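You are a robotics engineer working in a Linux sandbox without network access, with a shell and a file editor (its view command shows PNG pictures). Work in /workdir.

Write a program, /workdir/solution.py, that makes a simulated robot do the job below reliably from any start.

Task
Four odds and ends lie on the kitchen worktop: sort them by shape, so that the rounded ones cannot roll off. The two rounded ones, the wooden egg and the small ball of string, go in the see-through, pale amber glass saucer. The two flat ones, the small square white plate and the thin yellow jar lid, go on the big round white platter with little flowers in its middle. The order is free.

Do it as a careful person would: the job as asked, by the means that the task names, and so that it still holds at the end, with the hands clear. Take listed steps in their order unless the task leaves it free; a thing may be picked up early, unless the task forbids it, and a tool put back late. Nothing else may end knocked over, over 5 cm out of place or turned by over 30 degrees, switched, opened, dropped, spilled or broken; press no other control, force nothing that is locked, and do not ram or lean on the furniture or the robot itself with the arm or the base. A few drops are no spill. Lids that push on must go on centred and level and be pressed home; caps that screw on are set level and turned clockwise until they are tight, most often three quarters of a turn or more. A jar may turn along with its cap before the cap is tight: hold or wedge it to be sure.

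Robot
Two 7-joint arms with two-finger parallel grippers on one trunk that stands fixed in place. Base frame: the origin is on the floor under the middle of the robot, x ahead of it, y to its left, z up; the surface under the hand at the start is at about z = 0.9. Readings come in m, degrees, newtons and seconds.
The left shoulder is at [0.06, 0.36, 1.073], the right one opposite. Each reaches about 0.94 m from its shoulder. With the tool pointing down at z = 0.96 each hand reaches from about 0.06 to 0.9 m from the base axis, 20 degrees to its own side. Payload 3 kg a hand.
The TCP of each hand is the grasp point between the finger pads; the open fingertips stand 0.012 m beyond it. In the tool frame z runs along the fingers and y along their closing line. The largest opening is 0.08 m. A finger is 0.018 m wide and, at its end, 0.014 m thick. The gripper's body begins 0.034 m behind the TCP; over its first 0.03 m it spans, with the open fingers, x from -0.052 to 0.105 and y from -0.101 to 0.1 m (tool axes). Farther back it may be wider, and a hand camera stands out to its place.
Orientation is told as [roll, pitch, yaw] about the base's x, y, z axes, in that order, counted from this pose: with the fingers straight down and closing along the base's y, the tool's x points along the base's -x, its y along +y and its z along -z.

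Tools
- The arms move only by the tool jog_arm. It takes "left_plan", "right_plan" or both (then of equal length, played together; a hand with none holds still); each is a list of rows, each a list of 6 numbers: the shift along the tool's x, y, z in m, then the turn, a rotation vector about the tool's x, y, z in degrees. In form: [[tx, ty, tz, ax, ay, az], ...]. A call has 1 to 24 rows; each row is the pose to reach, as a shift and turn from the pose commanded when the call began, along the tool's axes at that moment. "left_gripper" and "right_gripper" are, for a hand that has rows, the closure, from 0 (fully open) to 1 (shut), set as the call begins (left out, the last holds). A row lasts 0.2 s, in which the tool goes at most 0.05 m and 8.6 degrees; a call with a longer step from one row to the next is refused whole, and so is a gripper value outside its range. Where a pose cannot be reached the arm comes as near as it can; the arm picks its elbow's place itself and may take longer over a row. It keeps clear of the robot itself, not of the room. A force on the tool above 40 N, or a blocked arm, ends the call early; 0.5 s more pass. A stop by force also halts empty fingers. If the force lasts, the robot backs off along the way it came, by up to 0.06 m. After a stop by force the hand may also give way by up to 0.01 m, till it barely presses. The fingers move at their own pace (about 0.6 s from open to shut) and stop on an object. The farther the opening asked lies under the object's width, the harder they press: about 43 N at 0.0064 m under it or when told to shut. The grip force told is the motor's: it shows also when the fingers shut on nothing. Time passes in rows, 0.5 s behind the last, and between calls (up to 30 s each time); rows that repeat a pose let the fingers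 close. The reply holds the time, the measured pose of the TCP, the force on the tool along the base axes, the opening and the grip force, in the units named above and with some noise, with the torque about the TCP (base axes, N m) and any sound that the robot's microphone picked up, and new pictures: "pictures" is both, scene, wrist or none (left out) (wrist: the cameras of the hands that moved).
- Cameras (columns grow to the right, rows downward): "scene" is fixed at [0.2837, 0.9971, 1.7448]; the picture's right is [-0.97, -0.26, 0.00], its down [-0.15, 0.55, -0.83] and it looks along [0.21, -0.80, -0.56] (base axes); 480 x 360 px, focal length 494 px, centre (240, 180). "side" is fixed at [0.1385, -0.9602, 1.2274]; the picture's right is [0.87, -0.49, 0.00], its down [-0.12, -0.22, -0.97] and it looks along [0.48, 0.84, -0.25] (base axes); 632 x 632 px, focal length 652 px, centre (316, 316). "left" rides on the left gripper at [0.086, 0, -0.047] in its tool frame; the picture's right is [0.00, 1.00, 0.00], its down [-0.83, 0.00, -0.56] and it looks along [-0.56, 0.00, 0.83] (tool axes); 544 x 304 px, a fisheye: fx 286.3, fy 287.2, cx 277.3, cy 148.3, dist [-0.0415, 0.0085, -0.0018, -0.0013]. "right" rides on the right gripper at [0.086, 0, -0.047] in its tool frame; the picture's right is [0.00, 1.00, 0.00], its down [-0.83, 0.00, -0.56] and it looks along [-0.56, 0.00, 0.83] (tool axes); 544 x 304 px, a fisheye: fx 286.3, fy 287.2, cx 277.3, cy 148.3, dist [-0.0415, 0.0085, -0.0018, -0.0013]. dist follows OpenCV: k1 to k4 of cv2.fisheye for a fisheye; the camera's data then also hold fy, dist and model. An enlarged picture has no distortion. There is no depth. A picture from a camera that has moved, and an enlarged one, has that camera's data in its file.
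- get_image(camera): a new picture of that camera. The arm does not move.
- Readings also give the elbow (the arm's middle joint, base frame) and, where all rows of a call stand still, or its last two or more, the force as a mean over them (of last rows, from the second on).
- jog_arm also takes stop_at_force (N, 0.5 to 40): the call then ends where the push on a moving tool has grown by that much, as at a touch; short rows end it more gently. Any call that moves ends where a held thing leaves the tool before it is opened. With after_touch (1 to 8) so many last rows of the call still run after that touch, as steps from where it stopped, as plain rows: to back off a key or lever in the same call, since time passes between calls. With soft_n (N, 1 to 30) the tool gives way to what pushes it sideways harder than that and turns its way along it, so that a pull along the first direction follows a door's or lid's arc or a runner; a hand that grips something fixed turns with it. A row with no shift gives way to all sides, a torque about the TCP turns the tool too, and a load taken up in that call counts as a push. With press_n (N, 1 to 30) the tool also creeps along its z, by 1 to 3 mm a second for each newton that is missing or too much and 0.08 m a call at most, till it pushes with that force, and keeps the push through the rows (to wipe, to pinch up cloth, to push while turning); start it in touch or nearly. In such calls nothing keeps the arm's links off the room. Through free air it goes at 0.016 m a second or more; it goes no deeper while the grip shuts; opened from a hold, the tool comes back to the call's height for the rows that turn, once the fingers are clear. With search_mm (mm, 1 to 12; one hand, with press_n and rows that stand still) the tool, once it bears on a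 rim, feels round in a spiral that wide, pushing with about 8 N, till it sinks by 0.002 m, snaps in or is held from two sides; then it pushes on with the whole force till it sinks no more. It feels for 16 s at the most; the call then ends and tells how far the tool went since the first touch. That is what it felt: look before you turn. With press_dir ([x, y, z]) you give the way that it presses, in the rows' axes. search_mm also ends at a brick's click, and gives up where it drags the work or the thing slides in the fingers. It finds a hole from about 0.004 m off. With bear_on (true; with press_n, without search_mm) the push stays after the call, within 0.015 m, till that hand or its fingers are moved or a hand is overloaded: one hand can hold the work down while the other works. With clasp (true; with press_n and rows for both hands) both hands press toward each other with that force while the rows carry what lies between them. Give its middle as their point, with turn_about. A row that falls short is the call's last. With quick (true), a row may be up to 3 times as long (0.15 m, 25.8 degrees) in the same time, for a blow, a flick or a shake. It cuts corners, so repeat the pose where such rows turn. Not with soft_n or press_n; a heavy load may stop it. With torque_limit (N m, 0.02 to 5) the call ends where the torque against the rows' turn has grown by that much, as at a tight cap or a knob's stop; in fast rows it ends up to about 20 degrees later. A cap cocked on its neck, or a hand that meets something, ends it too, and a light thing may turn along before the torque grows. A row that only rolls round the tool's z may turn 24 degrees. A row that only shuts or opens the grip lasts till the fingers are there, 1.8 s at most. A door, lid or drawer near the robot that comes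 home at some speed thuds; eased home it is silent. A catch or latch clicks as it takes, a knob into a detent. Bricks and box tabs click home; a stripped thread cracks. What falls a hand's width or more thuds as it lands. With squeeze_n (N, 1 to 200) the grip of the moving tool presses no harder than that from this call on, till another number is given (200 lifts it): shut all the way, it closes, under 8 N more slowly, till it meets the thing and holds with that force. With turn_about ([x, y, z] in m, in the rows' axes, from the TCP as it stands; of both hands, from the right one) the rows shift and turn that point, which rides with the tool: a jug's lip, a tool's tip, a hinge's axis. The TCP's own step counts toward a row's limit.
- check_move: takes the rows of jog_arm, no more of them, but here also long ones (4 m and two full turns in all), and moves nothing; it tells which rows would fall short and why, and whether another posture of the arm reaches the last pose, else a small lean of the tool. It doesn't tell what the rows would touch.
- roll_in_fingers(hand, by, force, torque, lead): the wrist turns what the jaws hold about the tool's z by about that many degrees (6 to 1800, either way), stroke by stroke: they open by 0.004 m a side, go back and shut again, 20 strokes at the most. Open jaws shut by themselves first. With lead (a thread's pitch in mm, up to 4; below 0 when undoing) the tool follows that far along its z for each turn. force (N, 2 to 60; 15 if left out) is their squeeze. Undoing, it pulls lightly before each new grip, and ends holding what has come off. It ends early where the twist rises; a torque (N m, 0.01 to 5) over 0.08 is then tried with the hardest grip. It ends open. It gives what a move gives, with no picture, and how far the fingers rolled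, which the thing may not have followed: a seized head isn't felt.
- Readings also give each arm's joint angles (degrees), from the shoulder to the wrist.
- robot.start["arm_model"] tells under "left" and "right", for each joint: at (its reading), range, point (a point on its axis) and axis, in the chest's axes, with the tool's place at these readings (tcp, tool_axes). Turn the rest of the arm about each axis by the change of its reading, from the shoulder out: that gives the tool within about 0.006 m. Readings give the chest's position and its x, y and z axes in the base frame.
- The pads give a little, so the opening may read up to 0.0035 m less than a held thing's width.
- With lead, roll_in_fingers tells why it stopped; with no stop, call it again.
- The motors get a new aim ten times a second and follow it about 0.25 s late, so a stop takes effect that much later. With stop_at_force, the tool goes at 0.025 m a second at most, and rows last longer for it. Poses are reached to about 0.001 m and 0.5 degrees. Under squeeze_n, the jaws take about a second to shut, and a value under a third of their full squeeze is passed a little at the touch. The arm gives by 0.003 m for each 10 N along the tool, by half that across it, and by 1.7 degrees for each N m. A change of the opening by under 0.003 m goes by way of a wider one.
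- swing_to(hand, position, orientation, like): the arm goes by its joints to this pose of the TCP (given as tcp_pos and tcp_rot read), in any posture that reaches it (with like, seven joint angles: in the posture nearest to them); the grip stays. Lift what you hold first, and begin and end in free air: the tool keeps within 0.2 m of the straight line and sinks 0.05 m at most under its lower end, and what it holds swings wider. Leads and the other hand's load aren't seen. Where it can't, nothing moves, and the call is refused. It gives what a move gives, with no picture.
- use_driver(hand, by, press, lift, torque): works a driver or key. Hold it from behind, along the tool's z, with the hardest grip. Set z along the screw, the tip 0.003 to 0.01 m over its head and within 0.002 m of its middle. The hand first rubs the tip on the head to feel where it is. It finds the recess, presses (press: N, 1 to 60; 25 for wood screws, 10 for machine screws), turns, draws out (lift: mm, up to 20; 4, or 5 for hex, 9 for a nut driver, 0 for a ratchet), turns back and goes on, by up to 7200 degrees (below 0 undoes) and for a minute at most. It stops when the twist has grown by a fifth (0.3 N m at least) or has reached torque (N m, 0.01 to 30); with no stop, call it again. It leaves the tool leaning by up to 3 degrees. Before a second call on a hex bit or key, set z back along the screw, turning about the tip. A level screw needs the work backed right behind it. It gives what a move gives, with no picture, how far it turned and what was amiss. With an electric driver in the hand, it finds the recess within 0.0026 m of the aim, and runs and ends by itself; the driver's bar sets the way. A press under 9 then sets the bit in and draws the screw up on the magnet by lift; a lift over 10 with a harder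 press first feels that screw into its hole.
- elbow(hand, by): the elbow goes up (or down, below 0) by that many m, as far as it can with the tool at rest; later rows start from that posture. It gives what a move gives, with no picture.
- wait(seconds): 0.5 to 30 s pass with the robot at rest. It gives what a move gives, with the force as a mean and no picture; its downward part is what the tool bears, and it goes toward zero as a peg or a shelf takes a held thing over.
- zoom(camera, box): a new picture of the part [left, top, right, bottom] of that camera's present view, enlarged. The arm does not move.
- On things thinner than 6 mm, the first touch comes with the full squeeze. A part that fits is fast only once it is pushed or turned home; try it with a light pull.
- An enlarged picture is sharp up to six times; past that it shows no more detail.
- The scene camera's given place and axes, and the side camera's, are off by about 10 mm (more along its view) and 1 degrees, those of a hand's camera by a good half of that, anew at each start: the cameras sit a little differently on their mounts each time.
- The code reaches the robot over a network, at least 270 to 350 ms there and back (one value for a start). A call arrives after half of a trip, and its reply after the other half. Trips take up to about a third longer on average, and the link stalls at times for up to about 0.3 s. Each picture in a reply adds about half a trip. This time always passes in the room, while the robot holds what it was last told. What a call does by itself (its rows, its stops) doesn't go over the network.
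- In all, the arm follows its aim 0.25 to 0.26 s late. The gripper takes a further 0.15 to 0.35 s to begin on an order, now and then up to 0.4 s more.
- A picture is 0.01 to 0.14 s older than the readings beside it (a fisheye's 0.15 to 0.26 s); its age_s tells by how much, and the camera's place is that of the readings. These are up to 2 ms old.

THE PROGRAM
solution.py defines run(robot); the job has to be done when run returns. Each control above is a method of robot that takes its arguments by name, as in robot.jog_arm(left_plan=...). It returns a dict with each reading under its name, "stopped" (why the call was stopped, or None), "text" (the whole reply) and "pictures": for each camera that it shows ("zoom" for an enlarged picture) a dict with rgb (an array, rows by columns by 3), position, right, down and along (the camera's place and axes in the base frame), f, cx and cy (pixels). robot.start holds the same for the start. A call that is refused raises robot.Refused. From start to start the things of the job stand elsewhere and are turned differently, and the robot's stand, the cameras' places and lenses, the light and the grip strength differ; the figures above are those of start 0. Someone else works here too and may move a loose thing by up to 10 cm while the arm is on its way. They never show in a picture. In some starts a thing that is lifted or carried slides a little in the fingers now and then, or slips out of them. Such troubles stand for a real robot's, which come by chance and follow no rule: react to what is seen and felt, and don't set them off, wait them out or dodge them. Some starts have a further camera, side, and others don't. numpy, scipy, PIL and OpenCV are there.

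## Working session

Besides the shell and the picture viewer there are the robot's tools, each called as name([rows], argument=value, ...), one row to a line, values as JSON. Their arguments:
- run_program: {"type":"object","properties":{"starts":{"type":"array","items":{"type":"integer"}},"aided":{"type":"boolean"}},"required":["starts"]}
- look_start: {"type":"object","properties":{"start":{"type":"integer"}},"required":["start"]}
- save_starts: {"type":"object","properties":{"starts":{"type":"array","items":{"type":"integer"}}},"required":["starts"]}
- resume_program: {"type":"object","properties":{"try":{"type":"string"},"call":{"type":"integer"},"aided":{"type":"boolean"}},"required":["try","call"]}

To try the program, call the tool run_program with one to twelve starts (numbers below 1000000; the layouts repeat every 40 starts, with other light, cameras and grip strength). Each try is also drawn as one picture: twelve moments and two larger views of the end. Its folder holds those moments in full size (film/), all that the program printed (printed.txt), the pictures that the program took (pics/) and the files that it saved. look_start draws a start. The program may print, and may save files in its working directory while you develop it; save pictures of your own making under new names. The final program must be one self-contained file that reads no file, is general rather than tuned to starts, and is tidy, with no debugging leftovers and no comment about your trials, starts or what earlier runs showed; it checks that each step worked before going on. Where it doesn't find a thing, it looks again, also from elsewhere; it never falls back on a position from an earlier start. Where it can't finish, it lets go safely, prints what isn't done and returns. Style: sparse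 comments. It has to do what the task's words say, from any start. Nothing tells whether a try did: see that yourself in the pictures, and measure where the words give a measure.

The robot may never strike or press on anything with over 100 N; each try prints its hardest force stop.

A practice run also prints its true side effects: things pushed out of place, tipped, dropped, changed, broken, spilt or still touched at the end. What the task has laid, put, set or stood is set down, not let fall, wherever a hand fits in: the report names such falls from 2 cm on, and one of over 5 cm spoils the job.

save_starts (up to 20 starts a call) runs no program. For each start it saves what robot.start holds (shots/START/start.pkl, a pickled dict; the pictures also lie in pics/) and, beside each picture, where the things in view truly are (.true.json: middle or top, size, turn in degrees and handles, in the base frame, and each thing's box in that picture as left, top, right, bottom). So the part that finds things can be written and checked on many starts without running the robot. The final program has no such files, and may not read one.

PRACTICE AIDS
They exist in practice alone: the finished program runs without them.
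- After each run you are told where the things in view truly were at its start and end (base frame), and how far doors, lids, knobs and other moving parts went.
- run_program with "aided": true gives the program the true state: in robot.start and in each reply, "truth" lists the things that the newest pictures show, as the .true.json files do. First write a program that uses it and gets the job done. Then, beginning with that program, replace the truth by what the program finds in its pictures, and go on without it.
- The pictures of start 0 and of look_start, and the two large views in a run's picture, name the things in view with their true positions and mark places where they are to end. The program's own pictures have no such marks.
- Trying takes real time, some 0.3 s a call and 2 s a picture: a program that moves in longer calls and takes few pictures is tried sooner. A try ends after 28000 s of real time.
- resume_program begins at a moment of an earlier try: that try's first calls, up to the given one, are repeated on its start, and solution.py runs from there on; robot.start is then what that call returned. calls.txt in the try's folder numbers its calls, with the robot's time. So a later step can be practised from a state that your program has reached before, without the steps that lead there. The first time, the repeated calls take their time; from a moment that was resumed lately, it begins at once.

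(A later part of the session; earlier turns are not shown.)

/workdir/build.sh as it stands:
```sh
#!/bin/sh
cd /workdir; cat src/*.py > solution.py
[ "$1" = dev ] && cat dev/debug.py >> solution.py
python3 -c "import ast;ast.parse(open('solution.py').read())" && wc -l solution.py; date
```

View /workdir/dev/out/ends.png

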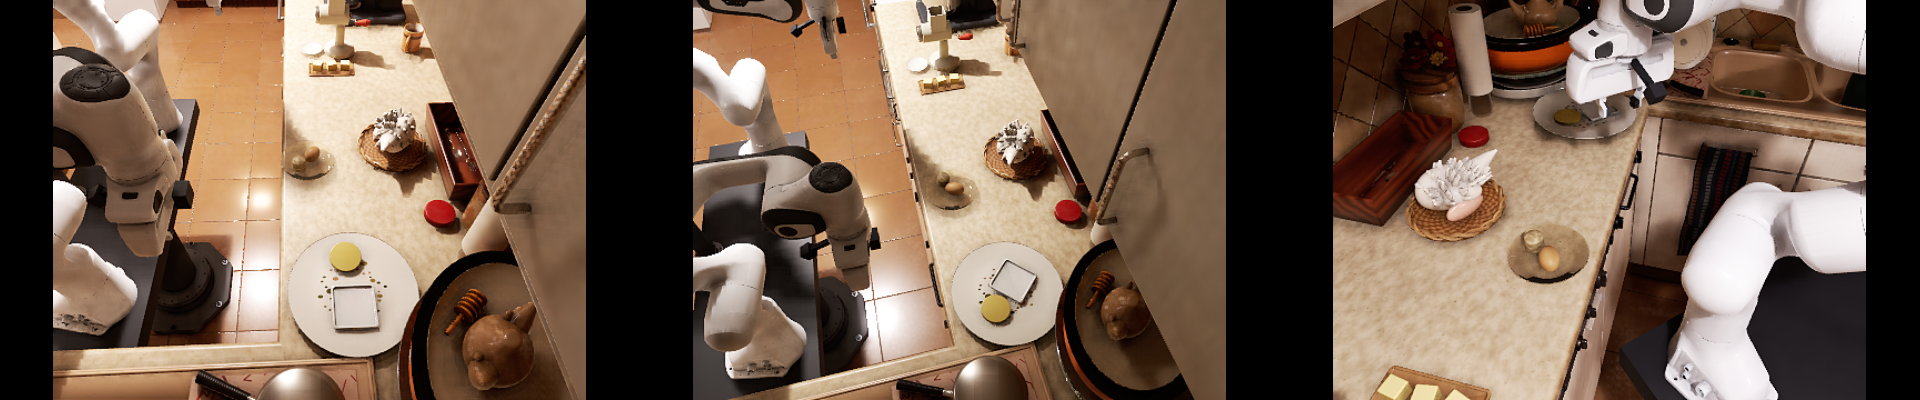

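run_program(starts=[250,251,252,253,254,255,256,257,258,259])

```text
start 250: the program ran to its end; ended at 478 s after 217 calls; force stops 0; side effects: none; picture: runs/036_start250/film.png
truly, at the start (base frame, m): darning egg middle [0.757, -0.226, 0.92], turned 95.0 degrees; amber glass saucer middle [0.66, -0.02, 0.911], turned -176.0 degrees; small ball of kitchen string middle [0.922, -0.142, 0.921], turned -84.0 degrees; pulp tray middle [0.6, -0.21, 0.905], turned -180.0 degrees; floral cake platter middle [0.703, -0.428, 0.911], turned -180.0 degrees; spare jar lid middle [0.571, 0.293, 0.905], turned 44.0 degrees; murex shell middle [0.858, 0.016, 0.963], turned -118.0 degrees; wicker table mat middle [0.87, 0.035, 0.904], turned -180.0 degrees; cheese cube middle [0.66, 0.44, 0.919], turned 162.0 degrees; cheese cube middle [0.71, 0.44, 0.919], turned -171.0 degrees; cheese cube middle [0.76, 0.44, 0.919], turned 171.0 degrees; small cheese board middle [0.71, 0.44, 0.904], turned -90.0 degrees; dishwasher programme dial middle [0.539, -0.429, 0.782], turned to 0.0 degrees (shut 0.0, open 210.0); cheese grater crank middle [0.737, 0.555, 1.042], turned to -0.1 degrees (shut 0.0, open 360.0); dishwasher load dial middle [0.539, -0.149, 0.768], turned to 0.0 degrees (shut 0.0, open 90.0); washing machine temperature dial middle [0.539, 0.139, 0.774], turned to -0.0 degrees (shut 0.0, open 210.0)
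truly, at the end (base frame, m): darning egg middle [0.681, -0.012, 0.925], turned 109.0 degrees; amber glass saucer middle [0.66, -0.02, 0.911], turned -176.0 degrees; small ball of kitchen string middle [0.627, -0.009, 0.926], turned -16.0 degrees; pulp tray middle [0.702, -0.467, 0.911], turned 180.0 degrees; floral cake platter middle [0.703, -0.428, 0.911], turned -180.0 degrees; spare jar lid middle [0.704, -0.37, 0.911], turned 89.0 degrees; cheese cube middle [0.66, 0.44, 0.919], turned 162.0 degrees; upturned steel saucepan middle [0.52, -0.663, 0.962], turned 156.0 degrees; cheese saucer middle [0.64, 0.57, 0.907], turned -90.0 degrees; dishwasher programme dial middle [0.539, -0.429, 0.782], turned to 0.0 degrees (shut 0.0, open 210.0); cheese grater crank middle [0.737, 0.555, 1.042], turned to -0.1 degrees (shut 0.0, open 360.0); left tilt-out flap middle [0.266, -0.563, 0.787], turned to -0.0 degrees (shut 0.0, open 40.0); cheese cube middle [0.71, 0.44, 0.919], turned -171.0 degrees; small cheese board middle [0.71, 0.44, 0.904], turned -90.0 degrees
truly, parts that move: dishwasher programme dial turns from 0 (shut) to 210 (open) degrees: 0 at the start, 0 to 0 on the way, 0 at the end; cheese grater crank turns from 0 (shut) to 360 (open) degrees: -0.1 at the start, -0.1 to -0.1 on the way, -0.1 at the end; dishwasher load dial turns from 0 (shut) to 90 (open) degrees: 0 at the start, 0 to 0 on the way, 0 at the end; washing machine temperature dial turns from 0 (shut) to 210 (open) degrees: -0 at the start, -0 to -0 on the way, -0 at the end; left tilt-out flap turns from 0 (shut) to 40 (open) degrees: -0 at the start, -0 to -0 on the way, -0 at the end; washing machine programme dial turns from 0 (shut) to 210 (open) degrees: -0 at the start, -0 to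 -0 on the way, -0 at the end; washing machine spin dial turns from 0 (shut) to 90 (open) degrees: -0 at the start, -0 to -0 on the way, -0 at the end; washing machine start button slides from 0 (shut) to 4 (open) mm: -0 at the start, -0 to -0 on the way, -0 at the end
Done: the square plate lies in its place, the platter.
Done: the yellow lid lies in its place, the platter.
Done: the wooden egg lies in its place, the glass saucer.
Done: the ball of string lies in its place, the glass saucer.

start 251: the program ran to its end; ended at 696 s after 304 calls; force stops 0; side effects: none; picture: runs/036_start251/film.png
truly, at the start (base frame, m): darning egg middle [0.948, -0.366, 0.92], turned 86.0 degrees; amber glass saucer middle [0.683, -0.113, 0.911], turned 180.0 degrees; small ball of kitchen string middle [0.917, -0.246, 0.921], turned 59.0 degrees; pulp tray middle [0.65, -0.26, 0.905], turned -180.0 degrees; floral cake platter middle [0.753, -0.478, 0.911], turned -180.0 degrees; spare jar lid middle [0.659, 0.164, 0.905], turned 140.0 degrees; washing machine temperature dial middle [0.589, 0.089, 0.774], turned to -0.0 degrees (shut 0.0, open 210.0); washing machine spin dial middle [0.589, 0.164, 0.774], turned to -0.0 degrees (shut 0.0, open 90.0); cheese cube middle [0.71, 0.39, 0.919], turned 162.0 degrees; washing machine programme dial middle [0.589, -0.006, 0.772], turned to -0.0 degrees (shut 0.0, open 210.0); upturned steel saucepan middle [0.57, -0.713, 0.962], turned 156.0 degrees; washing machine start button middle [0.594, 0.244, 0.772], slid to -0.0 (shut 0.0, open 0.004); dishwasher programme dial middle [0.589, -0.479, 0.782], turned to 0.0 degrees (shut 0.0, open 210.0); murex shell middle [0.908, -0.034, 0.963], turned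 -118.0 degrees; cheese cube middle [0.76, 0.39, 0.919], turned -171.0 degrees; small cheese board middle [0.76, 0.39, 0.904], turned -90.0 degrees
truly, at the end (base frame, m): darning egg middle [0.699, -0.093, 0.925], turned 86.0 degrees; amber glass saucer middle [0.683, -0.113, 0.911], turned 180.0 degrees; small ball of kitchen string middle [0.662, -0.134, 0.926], turned 90.0 degrees; pulp tray middle [0.719, -0.513, 0.913], turned 134.0 degrees; floral cake platter middle [0.753, -0.478, 0.911], turned 180.0 degrees; spare jar lid middle [0.784, -0.443, 0.911], turned 136.0 degrees; cheese cube middle [0.71, 0.39, 0.919], turned 162.0 degrees; cheese saucer middle [0.69, 0.52, 0.907], turned -90.0 degrees; left tilt-out flap middle [0.316, -0.613, 0.787], turned to -0.0 degrees (shut 0.0, open 40.0)
truly, parts that move: washing machine temperature dial turns from 0 (shut) to 210 (open) degrees: -0 at the start, -0 to -0 on the way, -0 at the end; washing machine spin dial turns from 0 (shut) to 90 (open) degrees: -0 at the start, -0 to -0 on the way, -0 at the end; washing machine programme dial turns from 0 (shut) to 210 (open) degrees: -0 at the start, -0 to -0 on the way, -0 at the end; washing machine start button slides from 0 (shut) to 4 (open) mm: -0 at the start, -0 to -0 on the way, -0 at the end; dishwasher programme dial turns from 0 (shut) to 210 (open) degrees: 0 at the start, 0 to 0 on the way, 0 at the end; cheese grater crank turns from 0 (shut) to 360 (open) degrees: -0.1 at the start, -0.1 to -0.1 on the way, -0.1 at the end; left tilt-out flap turns from 0 (shut) to 40 (open) degrees: -0 at the start, -0 to -0 on the way, -0 at the end; detergent drawer slides from 0 (shut) to 150 (open) mm: 0 at the start, 0 to 0 on the way, 0 at the end
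Setback: the right arm did not get through: stopped in row 6 (right hand): the held thing left the tool; the commanded pose is now the measured one.
Setback: the right arm did not get through: stopped in row 6 (right hand): the held thing left the tool; the commanded pose is now the measured one.
Setback: the right arm did not get through: stopped in row 7 (right hand): the held thing left the tool; the commanded pose is now the measured one.
Setback: the right arm did not get through: stopped in row 6 (right hand): the held thing left the tool; the commanded pose is now the measured one.
Done: the square plate lies in its place, the platter.
Done: the yellow lid lies in its place, the platter.
Done: the wooden egg lies in its place, the glass saucer.
Done: the ball of string lies in its place, the glass saucer.

start 252: the program ran to its end; ended at 379 s after 176 calls; force stops 0; side effects: none; picture: runs/036_start252/film.png
truly, at the start (base frame, m): darning egg middle [0.711, -0.231, 0.92], turned 80.0 degrees; amber glass saucer middle [0.598, -0.021, 0.911], turned -168.0 degrees; small ball of kitchen string middle [0.873, -0.211, 0.921], turned -100.0 degrees; pulp tray middle [0.6, -0.21, 0.905], turned -180.0 degrees; floral cake platter middle [0.703, -0.428, 0.911], turned -180.0 degrees; spare jar lid middle [0.636, 0.135, 0.905], turned -166.0 degrees; upturned steel saucepan middle [0.52, -0.663, 0.962], turned 156.0 degrees; honey dipper middle [0.869, -0.555, 1.087], turned -140.0 degrees; dishwasher programme dial middle [0.539, -0.429, 0.782], turned to 0.0 degrees (shut 0.0, open 210.0); murex shell middle [0.858, 0.016, 0.963], turned -118.0 degrees; pottery dove middle [0.9, -0.62, 1.118], turned -138.0 degrees; washing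 machine temperature dial middle [0.539, 0.139, 0.774], turned to -0.0 degrees (shut 0.0, open 210.0); washing machine programme dial middle [0.539, 0.044, 0.772], turned to -0.0 degrees (shut 0.0, open 210.0); wicker table mat middle [0.87, 0.035, 0.904], turned -180.0 degrees; old serving plate middle [0.925, -0.62, 1.079], turned 152.0 degrees; washing machine spin dial middle [0.539, 0.214, 0.774], turned to -0.0 degrees (shut 0.0, open 90.0)
truly, at the end (base frame, m): darning egg middle [0.608, -0.005, 0.925], turned 63.0 degrees; amber glass saucer middle [0.601, -0.019, 0.911], turned -170.0 degrees; small ball of kitchen string middle [0.577, -0.044, 0.926], turned -40.0 degrees; pulp tray middle [0.688, -0.464, 0.911], turned 165.0 degrees; floral cake platter middle [0.703, -0.428, 0.911], turned -180.0 degrees; spare jar lid middle [0.718, -0.339, 0.916], turned -138.0 degrees; cheese cube middle [0.66, 0.44, 0.919], turned 162.0 degrees; upturned steel saucepan middle [0.52, -0.663, 0.962], turned 156.0 degrees; cheese saucer middle [0.64, 0.57, 0.907], turned -90.0 degrees; dishwasher programme dial middle [0.539, -0.429, 0.782], turned to 0.0 degrees (shut 0.0, open 210.0); left tilt-out flap middle [0.266, -0.563, 0.787], turned to -0.0 degrees (shut 0.0, open 40.0); cheese grater crank middle [0.737, 0.555, 1.042], turned to -0.1 degrees (shut 0.0, open 360.0); cheese cube middle [0.71, 0.44, 0.919], turned -171.0 degrees; small cheese board middle [0.71, 0.44, 0.904], turned -90.0 degrees
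truly, parts that move: dishwasher programme dial turns from 0 (shut) to 210 (open) degrees: 0 at the start, 0 to 0 on the way, 0 at the end; washing machine temperature dial turns from 0 (shut) to 210 (open) degrees: -0 at the start, -0 to -0 on the way, -0 at the end; washing machine programme dial turns from 0 (shut) to 210 (open) degrees: -0 at the start, -0 to -0 on the way, -0 at the end; washing machine spin dial turns from 0 (shut) to 90 (open) degrees: -0 at the start, -0 to -0 on the way, -0 at the end; left tilt-out flap turns from 0 (shut) to 40 (open) degrees: -0 at the start, -0 to -0 on the way, -0 at the end; cheese grater crank turns from 0 (shut) to 360 (open) degrees: -0.1 at the start, -0.1 to -0.1 on the way, -0.1 at the end; washing machine start button slides from 0 (shut) to 4 (open) mm: -0 at the start, -0 to -0 on the way, -0 at the end; dishwasher load dial turns from 0 (shut) to 90 (open) degrees: 0 at the start, 0 to 0 on the way, 0 at the end
Setback: the right arm did not get through: stopped in row 16 (right hand): the held thing left the tool; the commanded pose is now the measured one.
Done: the square plate lies in its place, the platter.
Done: the yellow lid lies in its place, the platter.
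Done: the wooden egg lies in its place, the glass saucer.
Done: the ball of string lies in its place, the glass saucer.

start 253: the program ran to its end; ended at 554 s after 260 calls; force stops 0; side effects: none; picture: runs/036_start253/film.png
truly, at the start (base frame, m): darning egg middle [0.71, -0.223, 0.92], turned 176.0 degrees; amber glass saucer middle [0.606, -0.056, 0.911], turned -87.0 degrees; small ball of kitchen string middle [0.865, -0.196, 0.921], turned 141.0 degrees; pulp tray middle [0.6, -0.21, 0.905], turned -180.0 degrees; floral cake platter middle [0.703, -0.428, 0.911], turned -180.0 degrees; spare jar lid middle [0.72, 0.254, 0.905], turned -86.0 degrees; murex shell middle [0.858, 0.016, 0.963], turned -118.0 degrees; wicker table mat middle [0.87, 0.035, 0.904], turned -180.0 degrees; dishwasher programme dial middle [0.539, -0.429, 0.782], turned to 0.0 degrees (shut 0.0, open 210.0); washing machine temperature dial middle [0.539, 0.139, 0.774], turned to -0.0 degrees (shut 0.0, open 210.0); washing machine programme dial middle [0.539, 0.044, 0.772], turned to -0.0 degrees (shut 0.0, open 210.0); upturned steel saucepan middle [0.52, -0.663, 0.962], turned 156.0 degrees; washing machine spin dial middle [0.539, 0.214, 0.774], turned to -0.0 degrees (shut 0.0, open 90.0); honey dipper middle [0.869, -0.555, 1.087], turned -140.0 degrees; cheese cube middle [0.66, 0.44, 0.919], turned 162.0 degrees; cheese cube middle [0.71, 0.44, 0.919], turned -171.0 degrees
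truly, at the end (base frame, m): darning egg middle [0.615, -0.037, 0.925], turned 158.0 degrees; amber glass saucer middle [0.606, -0.056, 0.911], turned -87.0 degrees; small ball of kitchen string middle [0.581, -0.081, 0.926], turned 171.0 degrees; pulp tray middle [0.738, -0.393, 0.913], turned 135.0 degrees; floral cake platter middle [0.703, -0.428, 0.911], turned 180.0 degrees; spare jar lid middle [0.671, -0.462, 0.911], turned -86.0 degrees; cheese cube middle [0.66, 0.44, 0.919], turned 162.0 degrees; upturned steel saucepan middle [0.52, -0.663, 0.962], turned 156.0 degrees; cheese saucer middle [0.64, 0.57, 0.907], turned -90.0 degrees; dishwasher programme dial middle [0.539, -0.429, 0.782], turned to 0.0 degrees (shut 0.0, open 210.0); left tilt-out flap middle [0.266, -0.563, 0.787], turned to -0.0 degrees (shut 0.0, open 40.0); cheese grater crank middle [0.737, 0.555, 1.042], turned to -0.1 degrees (shut 0.0, open 360.0); cheese cube middle [0.71, 0.44, 0.919], turned -171.0 degrees; small cheese board middle [0.71, 0.44, 0.904], turned -90.0 degrees
truly, parts that move: dishwasher programme dial turns from 0 (shut) to 210 (open) degrees: 0 at the start, 0 to 0 on the way, 0 at the end; washing machine temperature dial turns from 0 (shut) to 210 (open) degrees: -0 at the start, -0 to -0 on the way, -0 at the end; washing machine programme dial turns from 0 (shut) to 210 (open) degrees: -0 at the start, -0 to -0 on the way, -0 at the end; washing machine spin dial turns from 0 (shut) to 90 (open) degrees: -0 at the start, -0 to -0 on the way, -0 at the end; left tilt-out flap turns from 0 (shut) to 40 (open) degrees: -0 at the start, -0 to -0 on the way, -0 at the end; cheese grater crank turns from 0 (shut) to 360 (open) degrees: -0.1 at the start,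 -0.1 to -0.1 on the way, -0.1 at the end; washing machine start button slides from 0 (shut) to 4 (open) mm: -0 at the start, -0 to -0 on the way, -0 at the end; dishwasher load dial turns from 0 (shut) to 90 (open) degrees: 0 at the start, 0 to 0 on the way, 0 at the end
Setback: the right arm did not get through: stopped in row 8 (right hand): the held thing left the tool; the commanded pose is now the measured one.
Setback: the right arm did not get through: stopped in row 1 (right hand): the held thing left the tool; the commanded pose is now the measured one.
Setback: the wooden egg is no longer where it was.
Done: the square plate lies in its place, the platter.
Done: the yellow lid lies in its place, the platter.
Done: the wooden egg lies in its place, the glass saucer.
Done: the ball of string lies in its place, the glass saucer.

start 254: the program ran to its end; ended at 516 s after 235 calls; force stops 0; side effects: none; picture: runs/036_start254/film.png
truly, at the start (base frame, m): darning egg middle [0.696, -0.193, 0.92], turned -170.0 degrees; amber glass saucer middle [0.619, 0.024, 0.911], turned 87.0 degrees; small ball of kitchen string middle [0.827, -0.148, 0.921], turned -133.0 degrees; pulp tray middle [0.584, -0.209, 0.905], turned 3.0 degrees; floral cake platter middle [0.703, -0.428, 0.911], turned 180.0 degrees; spare jar lid middle [0.751, 0.261, 0.905], turned 79.0 degrees; cheese cube middle [0.66, 0.44, 0.919], turned 162.0 degrees; cheese cube middle [0.71, 0.44, 0.919], turned -171.0 degrees; murex shell middle [0.858, 0.015, 0.963], turned -118.0 degrees; cheese grater crank middle [0.737, 0.555, 1.042], turned to -0.1 degrees (shut 0.0, open 360.0); cheese cube middle [0.76, 0.44, 0.919], turned 171.0 degrees; small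 cheese board middle [0.71, 0.44, 0.904], turned -90.0 degrees; wicker table mat middle [0.87, 0.035, 0.904], turned 180.0 degrees; dishwasher programme dial middle [0.539, -0.429, 0.782], turned to 0.0 degrees (shut 0.0, open 210.0); dishwasher load dial middle [0.539, -0.149, 0.768], turned to 0.0 degrees (shut 0.0, open 90.0); drum cheese grater middle [0.741, 0.57, 1.012], turned -90.0 degrees
truly, at the end (base frame, m): darning egg middle [0.626, 0.044, 0.925], turned 160.0 degrees; amber glass saucer middle [0.619, 0.024, 0.911], turned 87.0 degrees; small ball of kitchen string middle [0.606, -0.009, 0.926], turned -148.0 degrees; pulp tray middle [0.736, -0.444, 0.911], turned -23.0 degrees; floral cake platter middle [0.703, -0.428, 0.911], turned 180.0 degrees; spare jar lid middle [0.649, -0.405, 0.911], turned 4.0 degrees; cheese cube middle [0.66, 0.44, 0.919], turned 162.0 degrees; upturned steel saucepan middle [0.519, -0.663, 0.962], turned 156.0 degrees; cheese saucer middle [0.64, 0.57, 0.907], turned -90.0 degrees; dishwasher programme dial middle [0.539, -0.429, 0.782], turned to 0.0 degrees (shut 0.0, open 210.0); left tilt-out flap middle [0.265, -0.563, 0.787], turned to -0.0 degrees (shut 0.0, open 40.0); cheese grater crank middle [0.737, 0.555, 1.042], turned to -0.1 degrees (shut 0.0, open 360.0); cheese cube middle [0.71, 0.44, 0.919], turned -171.0 degrees; small cheese board middle [0.71, 0.44, 0.904], turned -90.0 degrees
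truly, parts that move: cheese grater crank turns from 0 (shut) to 360 (open) degrees: -0.1 at the start, -0.1 to -0.1 on the way, -0.1 at the end; dishwasher programme dial turns from 0 (shut) to 210 (open) degrees: 0 at the start, 0 to 0 on the way, 0 at the end; dishwasher load dial turns from 0 (shut) to 90 (open) degrees: 0 at the start, 0 to 0 on the way, 0 at the end; left tilt-out flap turns from 0 (shut) to 40 (open) degrees: -0 at the start, -0 to -0 on the way, -0 at the end; washing machine programme dial turns from 0 (shut) to 210 (open) degrees: -0 at the start, -0 to -0 on the way, -0 at the end; washing machine temperature dial turns from 0 (shut) to 210 (open) degrees: -0 at the start, -0 to -0 on the way, -0 at the end; washing machine spin dial turns from 0 (shut) to 90 (open) degrees: -0 at the start, -0 to -0 on the way, -0 at the end; washing machine start button slides from 0 (shut) to 4 (open) mm: -0 at the start, -0 to -0 on the way, -0 at the end
Setback: the right arm did not get through: stopped in row 13 (right hand): the held thing left the tool; the commanded pose is now the measured one.
Done: the square plate lies in its place, the platter.
Done: the yellow lid lies in its place, the platter.
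Done: the wooden egg lies in its place, the glass saucer.
Done: the ball of string lies in its place, the glass saucer.

start 255: the program ran to its end; ended at 448 s after 217 calls; force stops 0; side effects: none; picture: runs/036_start255/film.png
truly, at the start (base frame, m): darning egg middle [0.701, -0.224, 0.92], turned 179.0 degrees; amber glass saucer middle [0.633, -0.063, 0.911], turned 180.0 degrees; small ball of kitchen string middle [0.863, -0.211, 0.921], turned 54.0 degrees; pulp tray middle [0.6, -0.21, 0.905], turned -180.0 degrees; floral cake platter middle [0.703, -0.428, 0.911], turned -180.0 degrees; spare jar lid middle [0.587, 0.174, 0.905], turned 56.0 degrees; washing machine temperature dial middle [0.539, 0.139, 0.774], turned to -0.0 degrees (shut 0.0, open 210.0); washing machine spin dial middle [0.539, 0.214, 0.774], turned to -0.0 degrees (shut 0.0, open 90.0); washing machine programme dial middle [0.539, 0.044, 0.772], turned to -0.0 degrees (shut 0.0, open 210.0); murex shell middle [0.858, 0.016, 0.963], turned -118.0 degrees; cheese cube middle [0.66, 0.44, 0.919], turned 162.0 degrees; washing machine start button middle [0.544, 0.294, 0.772], slid to -0.0 (shut 0.0, open 0.004); wicker table mat middle [0.87, 0.035, 0.904], turned -180.0 degrees; cheese cube middle [0.71, 0.44, 0.919], turned -171.0 degrees; small cheese board middle [0.71, 0.44, 0.904], turned -90.0 degrees
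truly, at the end (base frame, m): darning egg middle [0.633, -0.043, 0.925], turned 179.0 degrees; amber glass saucer middle [0.633, -0.063, 0.911], turned -180.0 degrees; small ball of kitchen string middle [0.609, -0.087, 0.926], turned 84.0 degrees; pulp tray middle [0.735, -0.395, 0.911], turned 135.0 degrees; floral cake platter middle [0.703, -0.428, 0.911], turned 180.0 degrees; spare jar lid middle [0.669, -0.464, 0.911], turned 56.0 degrees; cheese cube middle [0.66, 0.44, 0.919], turned 162.0 degrees; upturned steel saucepan middle [0.52, -0.663, 0.962], turned 156.0 degrees; cheese saucer middle [0.64, 0.57, 0.907], turned -90.0 degrees; dishwasher programme dial middle [0.539, -0.429, 0.782], turned to 0.0 degrees (shut 0.0, open 210.0); cheese grater crank middle [0.737, 0.555, 1.042], turned to -0.1 degrees (shut 0.0, open 360.0); left tilt-out flap middle [0.266, -0.563, 0.787], turned to -0.0 degrees (shut 0.0, open 40.0); cheese cube middle [0.71, 0.44, 0.919], turned -171.0 degrees; small cheese board middle [0.71, 0.44, 0.904], turned -90.0 degrees
truly, parts that move: washing machine temperature dial turns from 0 (shut) to 210 (open) degrees: -0 at the start, -0 to -0 on the way, -0 at the end; washing machine spin dial turns from 0 (shut) to 90 (open) degrees: -0 at the start, -0 to -0 on the way, -0 at the end; washing machine programme dial turns from 0 (shut) to 210 (open) degrees: -0 at the start, -0 to -0 on the way, -0 at the end; washing machine start button slides from 0 (shut) to 4 (open) mm: -0 at the start, -0 to -0 on the way, -0 at the end; cheese grater crank turns from 0 (shut) to 360 (open) degrees: -0.1 at the start, -0.1 to -0.1 on the way, -0.1 at the end; dishwasher programme dial turns from 0 (shut) to 210 (open) degrees: 0 at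 the start, 0 to 0 on the way, 0 at the end; left tilt-out flap turns from 0 (shut) to 40 (open) degrees: -0 at the start, -0 to -0 on the way, -0 at the end; dishwasher load dial turns from 0 (shut) to 90 (open) degrees: 0 at the start, 0 to 0 on the way, 0 at the end
Setback: the right arm did not get through: stopped in row 6 (right hand): the held thing left the tool; the commanded pose is now the measured one.
Setback: the right arm did not get through: stopped in row 6 (right hand): the held thing left the tool; the commanded pose is now the measured one.
Done: the square plate lies in its place, the platter.
Done: the yellow lid lies in its place, the platter.
Done: the wooden egg lies in its place, the glass saucer.
Done: the ball of string lies in its place, the glass saucer.

start 256: the program ran to its end; ended at 535 s after 216 calls; force stops 0; side effects: none; picture: runs/036_start256/film.png
truly, at the start (base frame, m): darning egg middle [0.75, -0.202, 0.92], turned -109.0 degrees; amber glass saucer middle [0.62, -0.061, 0.911], turned -173.0 degrees; small ball of kitchen string middle [0.907, -0.321, 0.921], turned -128.0 degrees; pulp tray middle [0.6, -0.21, 0.905], turned -180.0 degrees; floral cake platter middle [0.703, -0.428, 0.911], turned -180.0 degrees; spare jar lid middle [0.621, 0.276, 0.905], turned -10.0 degrees; murex shell middle [0.858, 0.016, 0.963], turned -118.0 degrees; cheese cube middle [0.66, 0.44, 0.919], turned 162.0 degrees; cheese cube middle [0.71, 0.44, 0.919], turned -171.0 degrees; wicker table mat middle [0.87, 0.035, 0.904], turned -180.0 degrees; small cheese board middle [0.71, 0.44, 0.904], turned -90.0 degrees; cheese cube middle [0.76, 0.44, 0.919], turned 171.0 degrees; upturned steel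 saucepan middle [0.52, -0.663, 0.962], turned 156.0 degrees; washing machine spin dial middle [0.539, 0.214, 0.774], turned to -0.0 degrees (shut 0.0, open 90.0); washing machine temperature dial middle [0.539, 0.139, 0.774], turned to -0.0 degrees (shut 0.0, open 210.0); washing machine start button middle [0.544, 0.294, 0.772], slid to -0.0 (shut 0.0, open 0.004)
truly, at the end (base frame, m): darning egg middle [0.641, -0.06, 0.925], turned -94.0 degrees; amber glass saucer middle [0.62, -0.061, 0.911], turned -173.0 degrees; small ball of kitchen string middle [0.586, -0.061, 0.926], turned -98.0 degrees; pulp tray middle [0.703, -0.39, 0.911], turned 180.0 degrees; floral cake platter middle [0.703, -0.428, 0.911], turned 180.0 degrees; spare jar lid middle [0.68, -0.481, 0.911], turned 20.0 degrees; cheese cube middle [0.66, 0.44, 0.919], turned 162.0 degrees; upturned steel saucepan middle [0.52, -0.663, 0.962], turned 156.0 degrees; cheese saucer middle [0.64, 0.57, 0.907], turned -90.0 degrees; dishwasher programme dial middle [0.539, -0.429, 0.782], turned to 0.0 degrees (shut 0.0, open 210.0); cheese grater crank middle [0.737, 0.555, 1.042], turned to -0.1 degrees (shut 0.0, open 360.0); left tilt-out flap middle [0.266, -0.563, 0.787], turned to -0.0 degrees (shut 0.0, open 40.0); cheese cube middle [0.71, 0.44, 0.919], turned -171.0 degrees; small cheese board middle [0.71, 0.44, 0.904], turned -90.0 degrees; washing machine start button middle [0.544, 0.294, 0.772], slid to -0.0 (shut 0.0, open 0.004)
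truly, parts that move: washing machine spin dial turns from 0 (shut) to 90 (open) degrees: -0 at the start, -0 to -0 on the way, -0 at the end; washing machine temperature dial turns from 0 (shut) to 210 (open) degrees: -0 at the start, -0 to -0 on the way, -0 at the end; washing machine start button slides from 0 (shut) to 4 (open) mm: -0 at the start, -0 to -0 on the way, -0 at the end; cheese grater crank turns from 0 (shut) to 360 (open) degrees: -0.1 at the start, -0.1 to -0.1 on the way, -0.1 at the end; dishwasher programme dial turns from 0 (shut) to 210 (open) degrees: 0 at the start, 0 to 0 on the way, 0 at the end; left tilt-out flap turns from 0 (shut) to 40 (open) degrees: -0 at the start, -0 to -0 on the way, -0 at the end; washing machine programme dial turns from 0 (shut) to 210 (open) degrees: -0 at the start, -0 to -0 on the way, -0 at the end; dishwasher load dial turns from 0 (shut) to 90 (open) degrees: 0 at the start, 0 to 0 on the way, 0 at the end
Done: the square plate lies in its place, the platter.
Done: the yellow lid lies in its place, the platter.
Done: the wooden egg lies in its place, the glass saucer.
Done: the ball of string lies in its place, the glass saucer.

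start 257: the program ran to its end; ended at 503 s after 224 calls; force stops 0; side effects: none; picture: runs/036_start257/film.png
truly, at the start (base frame, m): darning egg middle [0.73, -0.25, 0.92], turned -180.0 degrees; amber glass saucer middle [0.636, 0.023, 0.911], turned -84.0 degrees; small ball of kitchen string middle [0.831, -0.194, 0.921], turned 47.0 degrees; pulp tray middle [0.6, -0.26, 0.905], turned -180.0 degrees; floral cake platter middle [0.703, -0.478, 0.911], turned -180.0 degrees; spare jar lid middle [0.722, 0.24, 0.905], turned 170.0 degrees; washing machine temperature dial middle [0.539, 0.089, 0.774], turned to -0.0 degrees (shut 0.0, open 210.0); washing machine spin dial middle [0.539, 0.164, 0.774], turned to -0.0 degrees (shut 0.0, open 90.0); washing machine programme dial middle [0.539, -0.006, 0.772], turned to -0.0 degrees (shut 0.0, open 210.0); cheese cube middle [0.66, 0.39, 0.919], turned 162.0 degrees; washing machine start button middle [0.544, 0.244, 0.772], slid to -0.0 (shut 0.0, open 0.004); honey dipper middle [0.869, -0.605, 1.087], turned -140.0 degrees; cheese cube middle [0.71, 0.39, 0.919], turned -171.0 degrees; murex shell middle [0.858, -0.034, 0.963], turned -118.0 degrees; small cheese board middle [0.71, 0.39, 0.904], turned -90.0 degrees; kitchen roll middle [0.998, -0.416, 1.082], turned 180.0 degrees
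truly, at the end (base frame, m): darning egg middle [0.638, 0.042, 0.925], turned -179.0 degrees; amber glass saucer middle [0.636, 0.023, 0.911], turned -84.0 degrees; small ball of kitchen string middle [0.639, -0.013, 0.926], turned 47.0 degrees; pulp tray middle [0.703, -0.517, 0.911], turned 180.0 degrees; floral cake platter middle [0.703, -0.478, 0.911], turned -180.0 degrees; spare jar lid middle [0.704, -0.421, 0.911], turned -113.0 degrees; cheese cube middle [0.66, 0.39, 0.919], turned 162.0 degrees; cheese saucer middle [0.64, 0.52, 0.907], turned -90.0 degrees; cheese grater crank middle [0.737, 0.505, 1.042], turned to -0.1 degrees (shut 0.0, open 360.0); cheese cube middle [0.71, 0.39, 0.919], turned -171.0 degrees; upturned steel saucepan middle [0.52, -0.713, 0.962], turned 156.0 degrees; dishwasher programme dial middle [0.539, -0.479, 0.782], turned to 0.0 degrees (shut 0.0, open 210.0); small cheese board middle [0.71, 0.39, 0.904], turned -90.0 degrees
truly, parts that move: washing machine temperature dial turns from 0 (shut) to 210 (open) degrees: -0 at the start, -0 to -0 on the way, -0 at the end; washing machine spin dial turns from 0 (shut) to 90 (open) degrees: -0 at the start, -0 to -0 on the way, -0 at the end; washing machine programme dial turns from 0 (shut) to 210 (open) degrees: -0 at the start, -0 to -0 on the way, -0 at the end; washing machine start button slides from 0 (shut) to 4 (open) mm: -0 at the start, -0 to -0 on the way, -0 at the end; cheese grater crank turns from 0 (shut) to 360 (open) degrees: -0.1 at the start, -0.1 to -0.1 on the way, -0.1 at the end; dishwasher programme dial turns from 0 (shut) to 210 (open) degrees: 0 at the start, 0 to 0 on the way, 0 at the end; detergent drawer slides from 0 (shut) to 150 (open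) mm: 0 at the start, 0 to 0 on the way, 0 at the end; dishwasher load dial turns from 0 (shut) to 90 (open) degrees: 0 at the start, 0 to 0 on the way, 0 at the end
Setback: the yellow lid is no longer where it was.
Done: the square plate lies in its place, the platter.
Done: the yellow lid lies in its place, the platter.
Done: the wooden egg lies in its place, the glass saucer.
Done: the ball of string lies in its place, the glass saucer.

start 258: the program ran to its end; ended at 410 s after 188 calls; force stops 0; side effects: none; picture: runs/036_start258/film.png
truly, at the start (base frame, m): darning egg middle [0.701, -0.236, 0.92], turned 175.0 degrees; amber glass saucer middle [0.633, -0.113, 0.911], turned 180.0 degrees; small ball of kitchen string middle [0.793, -0.22, 0.921], turned -68.0 degrees; pulp tray middle [0.6, -0.26, 0.905], turned -180.0 degrees; floral cake platter middle [0.703, -0.478, 0.911], turned -180.0 degrees; spare jar lid middle [0.688, 0.028, 0.905], turned -10.0 degrees; washing machine programme dial middle [0.539, -0.006, 0.772], turned to -0.0 degrees (shut 0.0, open 210.0); washing machine temperature dial middle [0.539, 0.089, 0.774], turned to -0.0 degrees (shut 0.0, open 210.0); washing machine spin dial middle [0.539, 0.164, 0.774], turned to -0.0 degrees (shut 0.0, open 90.0); murex shell middle [0.858, -0.034, 0.963], turned -118.0 degrees; dishwasher programme dial middle [0.539, -0.479, 0.782], turned to 0.0 degrees (shut 0.0, open 210.0)
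truly, at the end (base frame, m): darning egg middle [0.64, -0.094, 0.925], turned 160.0 degrees; amber glass saucer middle [0.633, -0.113, 0.911], turned 180.0 degrees; small ball of kitchen string middle [0.608, -0.137, 0.926], turned -68.0 degrees; pulp tray middle [0.7, -0.442, 0.911], turned 180.0 degrees; floral cake platter middle [0.703, -0.478, 0.911], turned -180.0 degrees; spare jar lid middle [0.679, -0.532, 0.911], turned 20.0 degrees; cheese cube middle [0.66, 0.39, 0.919], turned 162.0 degrees; cheese saucer middle [0.64, 0.52, 0.907], turned -90.0 degrees; cheese grater crank middle [0.737, 0.505, 1.042], turned to -0.1 degrees (shut 0.0, open 360.0); cheese cube middle [0.71, 0.39, 0.919], turned -171.0 degrees; upturned steel saucepan middle [0.52, -0.713, 0.962], turned 156.0 degrees; dishwasher programme dial middle [0.539, -0.479, 0.782], turned to 0.0 degrees (shut 0.0, open 210.0); small cheese board middle [0.71, 0.39, 0.904], turned -90.0 degrees
truly, parts that move: washing machine programme dial turns from 0 (shut) to 210 (open) degrees: -0 at the start, -0 to -0 on the way, -0 at the end; washing machine temperature dial turns from 0 (shut) to 210 (open) degrees: -0 at the start, -0 to -0 on the way, -0 at the end; washing machine spin dial turns from 0 (shut) to 90 (open) degrees: -0 at the start, -0 to -0 on the way, -0 at the end; dishwasher programme dial turns from 0 (shut) to 210 (open) degrees: 0 at the start, 0 to 0 on the way, 0 at the end; washing machine start button slides from 0 (shut) to 4 (open) mm: -0 at the start, -0 to -0 on the way, -0 at the end; cheese grater crank turns from 0 (shut) to 360 (open) degrees: -0.1 at the start, -0.1 to -0.1 on the way, -0.1 at the end; detergent drawer slides from 0 (shut) to 150 (open)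 mm: 0 at the start, 0 to 0 on the way, 0 at the end; dishwasher load dial turns from 0 (shut) to 90 (open) degrees: 0 at the start, 0 to 0 on the way, 0 at the end
Done: the square plate lies in its place, the platter.
Done: the yellow lid lies in its place, the platter.
Done: the wooden egg lies in its place, the glass saucer.
Done: the ball of string lies in its place, the glass saucer.

start 259: the program ran to its end; ended at 437 s after 183 calls; force stops 0; side effects: none; picture: runs/036_start259/film.png
truly, at the start (base frame, m): darning egg middle [0.783, -0.282, 0.92], turned 9.0 degrees; amber glass saucer middle [0.683, -0.113, 0.911], turned 180.0 degrees; small ball of kitchen string middle [0.843, -0.195, 0.921], turned -114.0 degrees; pulp tray middle [0.65, -0.26, 0.905], turned -180.0 degrees; floral cake platter middle [0.753, -0.478, 0.911], turned -180.0 degrees; spare jar lid middle [0.673, 0.062, 0.905], turned -170.0 degrees; murex shell middle [0.908, -0.034, 0.963], turned -118.0 degrees; upturned steel saucepan middle [0.57, -0.713, 0.962], turned 156.0 degrees; dishwasher programme dial middle [0.589, -0.479, 0.782], turned to 0.0 degrees (shut 0.0, open 210.0); cheese cube middle [0.71, 0.39, 0.919], turned 162.0 degrees; cheese cube middle [0.76, 0.39, 0.919], turned -171.0 degrees; small cheese board middle [0.76, 0.39, 0.904], turned -90.0 degrees; washing machine temperature dial middle [0.589, 0.089, 0.774], turned to -0.0 degrees (shut 0.0, open 210.0); washing machine spin dial middle [0.589, 0.164, 0.774], turned to -0.0 degrees (shut 0.0, open 90.0); wicker table mat middle [0.92, -0.015, 0.904], turned -180.0 degrees; cheese cube middle [0.81, 0.39, 0.919], turned 171.0 degrees
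truly, at the end (base frame, m): darning egg middle [0.678, -0.102, 0.925], turned 9.0 degrees; amber glass saucer middle [0.683, -0.113, 0.911], turned -180.0 degrees; small ball of kitchen string middle [0.723, -0.113, 0.926], turned -174.0 degrees; pulp tray middle [0.781, -0.454, 0.911], turned 135.0 degrees; floral cake platter middle [0.753, -0.478, 0.911], turned -180.0 degrees; spare jar lid middle [0.712, -0.519, 0.911], turned -155.0 degrees; cheese cube middle [0.71, 0.39, 0.919], turned 162.0 degrees; cheese saucer middle [0.69, 0.52, 0.907], turned -90.0 degrees; left tilt-out flap middle [0.316, -0.613, 0.787], turned to -0.0 degrees (shut 0.0, open 40.0)
truly, parts that move: dishwasher programme dial turns from 0 (shut) to 210 (open) degrees: 0 at the start, 0 to 0 on the way, 0 at the end; washing machine temperature dial turns from 0 (shut) to 210 (open) degrees: -0 at the start, -0 to -0 on the way, -0 at the end; washing machine spin dial turns from 0 (shut) to 90 (open) degrees: -0 at the start, -0 to -0 on the way, -0 at the end; cheese grater crank turns from 0 (shut) to 360 (open) degrees: -0.1 at the start, -0.1 to -0.1 on the way, -0.1 at the end; washing machine start button slides from 0 (shut) to 4 (open) mm: -0 at the start, -0 to -0 on the way, -0 at the end; left tilt-out flap turns from 0 (shut) to 40 (open) degrees: -0 at the start, -0 to -0 on the way, -0 at the end; detergent drawer slides from 0 (shut) to 150 (open) mm: 0 at the start, 0 to 0 on the way, 0 at the end; dishwasher load dial turns from 0 (shut) to 90 (open) degrees: 0 at the start, 0 to 0 on the way, 0 at the end
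Done: the square plate lies in its place, the platter.
Done: the yellow lid lies in its place, the platter.
Done: the wooden egg lies in its place, the glass saucer.
Done: the ball of string lies in its place, the glass saucer.
```

```bash
cd /workdir && ./build.sh dev && grep -h "left the tool" runs/0[23]*/printed.txt | sed 's/.*row \([0-9]*\).*/\1/' | sort -n | uniq -c | tr '\n' ';'; echo; for f in runs/0[123]*/trace.txt; do grep -H "left the tool" $f | grep '   #' | awk '{print $1,$2,$5,$8,$13,$14,"row",$(NF-17)}' | sed 's/runs.//;s/.trace.txt//' ; done | head -50
```

```text
1511 solution.py
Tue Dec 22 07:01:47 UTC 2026
      6 1;     11 6;      4 7;      1 8;      2 9;      4 10;      5 11;      6 12;      3 13;      2 14;      2 16;      2 17;      3 20;
010_start37: #184 n6 0.9676] 0.0002 17.8 row row
011_start53: #51 n19 0.9651] 0.0 19.1 row row
011_start53: #161 n16 0.9682] 0.0 20.7 row row
012_start41: #106 n6 0.9675] 0.0001 15.5 row row
012_start42: #75 n6 0.9591] 0.0 19.2 row row
012_start45: #114 n15 0.9676] 0.0004 0.0 row row
012_start45: #137 n6 0.9689] 0.0001 19.6 row row
012_start45: #177 n15 0.9686] 0.0001 0.2 row row
012_start49: #140 n6 0.9681] 0.0 22.9 row row
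014_start41: #63 n16 0.9653] 0.0001 23.9 row row
014_start41: #126 n12 0.9609] 0.0002 24.3 row row
014_start45: #137 n21 0.9604] 0.0527 0.1 row row
014_start45: #155 n6 0.962] 0.0011 0.0 row row
014_start53: #99 n18 0.9256] 0.0 20.9 row row
014_start72: #184 n7 0.9747] 0.0 18.3 row row
021_start36: #76 n6 0.9685] 0.0001 16.7 row row
023_start87: #83 n19 0.9644] 0.0 14.9 row row
023_start94: #61 n20 0.9651] 0.0 10.1 row row
023_start98: #60 n3 0.9649] 0.0 23.9 row row
024_start103: #153 n17 0.9622] 0.0 16.4 row row
026_start110: #69 n3 0.9647] 0.0001 17.7 row row
026_start110: #85 n21 0.9649] 0.0 18.6 row row
026_start113: #139 n17 0.9294] 0.0112 0.1 row row
026_start113: #166 n6 0.961] 0.0001 20.3 row row
026_start116: #70 n23 0.9646] 0.0002 16.2 row row
026_start118: #169 n6 0.9691] 0.0 17.6 row row
028_start131: #230 n19 0.9694] 0.018 0.8 row row
032_start224: #108 n21 0.9779] 0.0575 0.1 row row
032_start224: #134 n24 0.9636] 0.0252 0.1 row row
032_start230: #117 n12 0.9611] 0.0412 0.0 row row
032_start234: #55 n3 0.9633] 0.0 16.4 row row
032_start234: #124 n14 0.9623] 0.0177 0.0 row row
033_start167: #56 n20 0.9644] 0.0 14.8 row row
```

run_program(starts=[255,251], aided=true)

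```text
start 255: the program ran to its end; ended at 402 s after 189 calls; force stops 0; side effects: none; picture: runs/037_start255/film.png
truly, at the start (base frame, m): darning egg middle [0.701, -0.224, 0.92], turned 179.0 degrees; amber glass saucer middle [0.633, -0.063, 0.911], turned 180.0 degrees; small ball of kitchen string middle [0.863, -0.211, 0.921], turned 54.0 degrees; pulp tray middle [0.6, -0.21, 0.905], turned -180.0 degrees; floral cake platter middle [0.703, -0.428, 0.911], turned -180.0 degrees; spare jar lid middle [0.587, 0.174, 0.905], turned 56.0 degrees; washing machine temperature dial middle [0.539, 0.139, 0.774], turned to -0.0 degrees (shut 0.0, open 210.0); washing machine spin dial middle [0.539, 0.214, 0.774], turned to -0.0 degrees (shut 0.0, open 90.0); washing machine programme dial middle [0.539, 0.044, 0.772], turned to -0.0 degrees (shut 0.0, open 210.0); murex shell middle [0.858, 0.016, 0.963], turned -118.0 degrees; cheese cube middle [0.66, 0.44, 0.919], turned 162.0 degrees; washing machine start button middle [0.544, 0.294, 0.772], slid to -0.0 (shut 0.0, open 0.004); wicker table mat middle [0.87, 0.035, 0.904], turned -180.0 degrees; cheese cube middle [0.71, 0.44, 0.919], turned -171.0 degrees; small cheese board middle [0.71, 0.44, 0.904], turned -90.0 degrees
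truly, at the end (base frame, m): darning egg middle [0.633, -0.043, 0.925], turned 179.0 degrees; amber glass saucer middle [0.633, -0.063, 0.911], turned -180.0 degrees; small ball of kitchen string middle [0.658, -0.089, 0.926], turned 9.0 degrees; pulp tray middle [0.703, -0.391, 0.911], turned -180.0 degrees; floral cake platter middle [0.703, -0.428, 0.911], turned -180.0 degrees; spare jar lid middle [0.681, -0.483, 0.911], turned 86.0 degrees; cheese cube middle [0.66, 0.44, 0.919], turned 162.0 degrees; upturned steel saucepan middle [0.52, -0.663, 0.962], turned 156.0 degrees; cheese saucer middle [0.64, 0.57, 0.907], turned -90.0 degrees; cheese grater crank middle [0.737, 0.555, 1.042], turned to -0.1 degrees (shut 0.0, open 360.0); dishwasher programme dial middle [0.539, -0.429, 0.782], turned to 0.0 degrees (shut 0.0, open 210.0); left tilt-out flap middle [0.266, -0.563, 0.787], turned to -0.0 degrees (shut 0.0, open 40.0); cheese cube middle [0.71, 0.44, 0.919], turned -171.0 degrees; small cheese board middle [0.71, 0.44, 0.904], turned -90.0 degrees
truly, parts that move: washing machine temperature dial turns from 0 (shut) to 210 (open) degrees: -0 at the start, -0 to -0 on the way, -0 at the end; washing machine spin dial turns from 0 (shut) to 90 (open) degrees: -0 at the start, -0 to -0 on the way, -0 at the end; washing machine programme dial turns from 0 (shut) to 210 (open) degrees: -0 at the start, -0 to -0 on the way, -0 at the end; washing machine start button slides from 0 (shut) to 4 (open) mm: -0 at the start, -0 to -0 on the way, -0 at the end; cheese grater crank turns from 0 (shut) to 360 (open) degrees: -0.1 at the start, -0.1 to -0.1 on the way, -0.1 at the end; dishwasher programme dial turns from 0 (shut) to 210 (open) degrees: 0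 at the start, 0 to 0 on the way, 0 at the end; left tilt-out flap turns from 0 (shut) to 40 (open) degrees: -0 at the start, -0 to -0 on the way, -0 at the end; dishwasher load dial turns from 0 (shut) to 90 (open) degrees: 0 at the start, 0 to 0 on the way, 0 at the end
Done: the square plate lies in its place, the platter.
Done: the yellow lid lies in its place, the platter.
Done: the wooden egg lies in its place, the glass saucer.
Done: the ball of string lies in its place, the glass saucer.

start 251: the program ran to its end; ended at 554 s after 233 calls; force stops 0; side effects: none; picture: runs/037_start251/film.png
truly, at the start (base frame, m): darning egg middle [0.948, -0.366, 0.92], turned 86.0 degrees; amber glass saucer middle [0.683, -0.113, 0.911], turned 180.0 degrees; small ball of kitchen string middle [0.917, -0.246, 0.921], turned 59.0 degrees; pulp tray middle [0.65, -0.26, 0.905], turned -180.0 degrees; floral cake platter middle [0.753, -0.478, 0.911], turned -180.0 degrees; spare jar lid middle [0.659, 0.164, 0.905], turned 140.0 degrees; washing machine temperature dial middle [0.589, 0.089, 0.774], turned to -0.0 degrees (shut 0.0, open 210.0); washing machine spin dial middle [0.589, 0.164, 0.774], turned to -0.0 degrees (shut 0.0, open 90.0); cheese cube middle [0.71, 0.39, 0.919], turned 162.0 degrees; washing machine programme dial middle [0.589, -0.006, 0.772], turned to -0.0 degrees (shut 0.0, open 210.0); upturned steel saucepan middle [0.57, -0.713, 0.962], turned 156.0 degrees; washing machine start button middle [0.594, 0.244, 0.772], slid to -0.0 (shut 0.0, open 0.004); dishwasher programme dial middle [0.589, -0.479, 0.782], turned to 0.0 degrees (shut 0.0, open 210.0); murex shell middle [0.908, -0.034, 0.963], turned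 -118.0 degrees; cheese cube middle [0.76, 0.39, 0.919], turned -171.0 degrees; small cheese board middle [0.76, 0.39, 0.904], turned -90.0 degrees
truly, at the end (base frame, m): darning egg middle [0.7, -0.096, 0.925], turned 86.0 degrees; amber glass saucer middle [0.683, -0.113, 0.911], turned -180.0 degrees; small ball of kitchen string middle [0.65, -0.127, 0.926], turned 66.0 degrees; pulp tray middle [0.754, -0.44, 0.911], turned 180.0 degrees; floral cake platter middle [0.753, -0.478, 0.911], turned -180.0 degrees; spare jar lid middle [0.729, -0.532, 0.911], turned 169.0 degrees; cheese cube middle [0.71, 0.39, 0.919], turned 162.0 degrees; cheese saucer middle [0.69, 0.52, 0.907], turned -90.0 degrees; left tilt-out flap middle [0.316, -0.613, 0.787], turned to -0.0 degrees (shut 0.0, open 40.0)
truly, parts that move: washing machine temperature dial turns from 0 (shut) to 210 (open) degrees: -0 at the start, -0 to -0 on the way, -0 at the end; washing machine spin dial turns from 0 (shut) to 90 (open) degrees: -0 at the start, -0 to -0 on the way, -0 at the end; washing machine programme dial turns from 0 (shut) to 210 (open) degrees: -0 at the start, -0 to -0 on the way, -0 at the end; washing machine start button slides from 0 (shut) to 4 (open) mm: -0 at the start, -0 to -0 on the way, -0 at the end; dishwasher programme dial turns from 0 (shut) to 210 (open) degrees: 0 at the start, 0 to 0 on the way, 0 at the end; cheese grater crank turns from 0 (shut) to 360 (open) degrees: -0.1 at the start, -0.1 to -0.1 on the way, -0.1 at the end; left tilt-out flap turns from 0 (shut) to 40 (open) degrees: -0 at the start, -0 to -0 on the way, -0 at the end; detergent drawer slides from 0 (shut) to 150 (open) mm: 0 at the start, 0 to 0 on the way, 0 at the end
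Done: the square plate lies in its place, the platter.
Done: the yellow lid lies in its place, the platter.
Done: the wooden egg lies in its place, the glass saucer.
Done: the ball of string lies in its place, the glass saucer.
```

```bash
cd /workdir && ./build.sh && cmp solution.py dev/final_v10.py && cmp solution.py runs/036_start259/solution.py && echo identical
```

```text
1423 solution.py
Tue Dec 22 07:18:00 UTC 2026
identical
```

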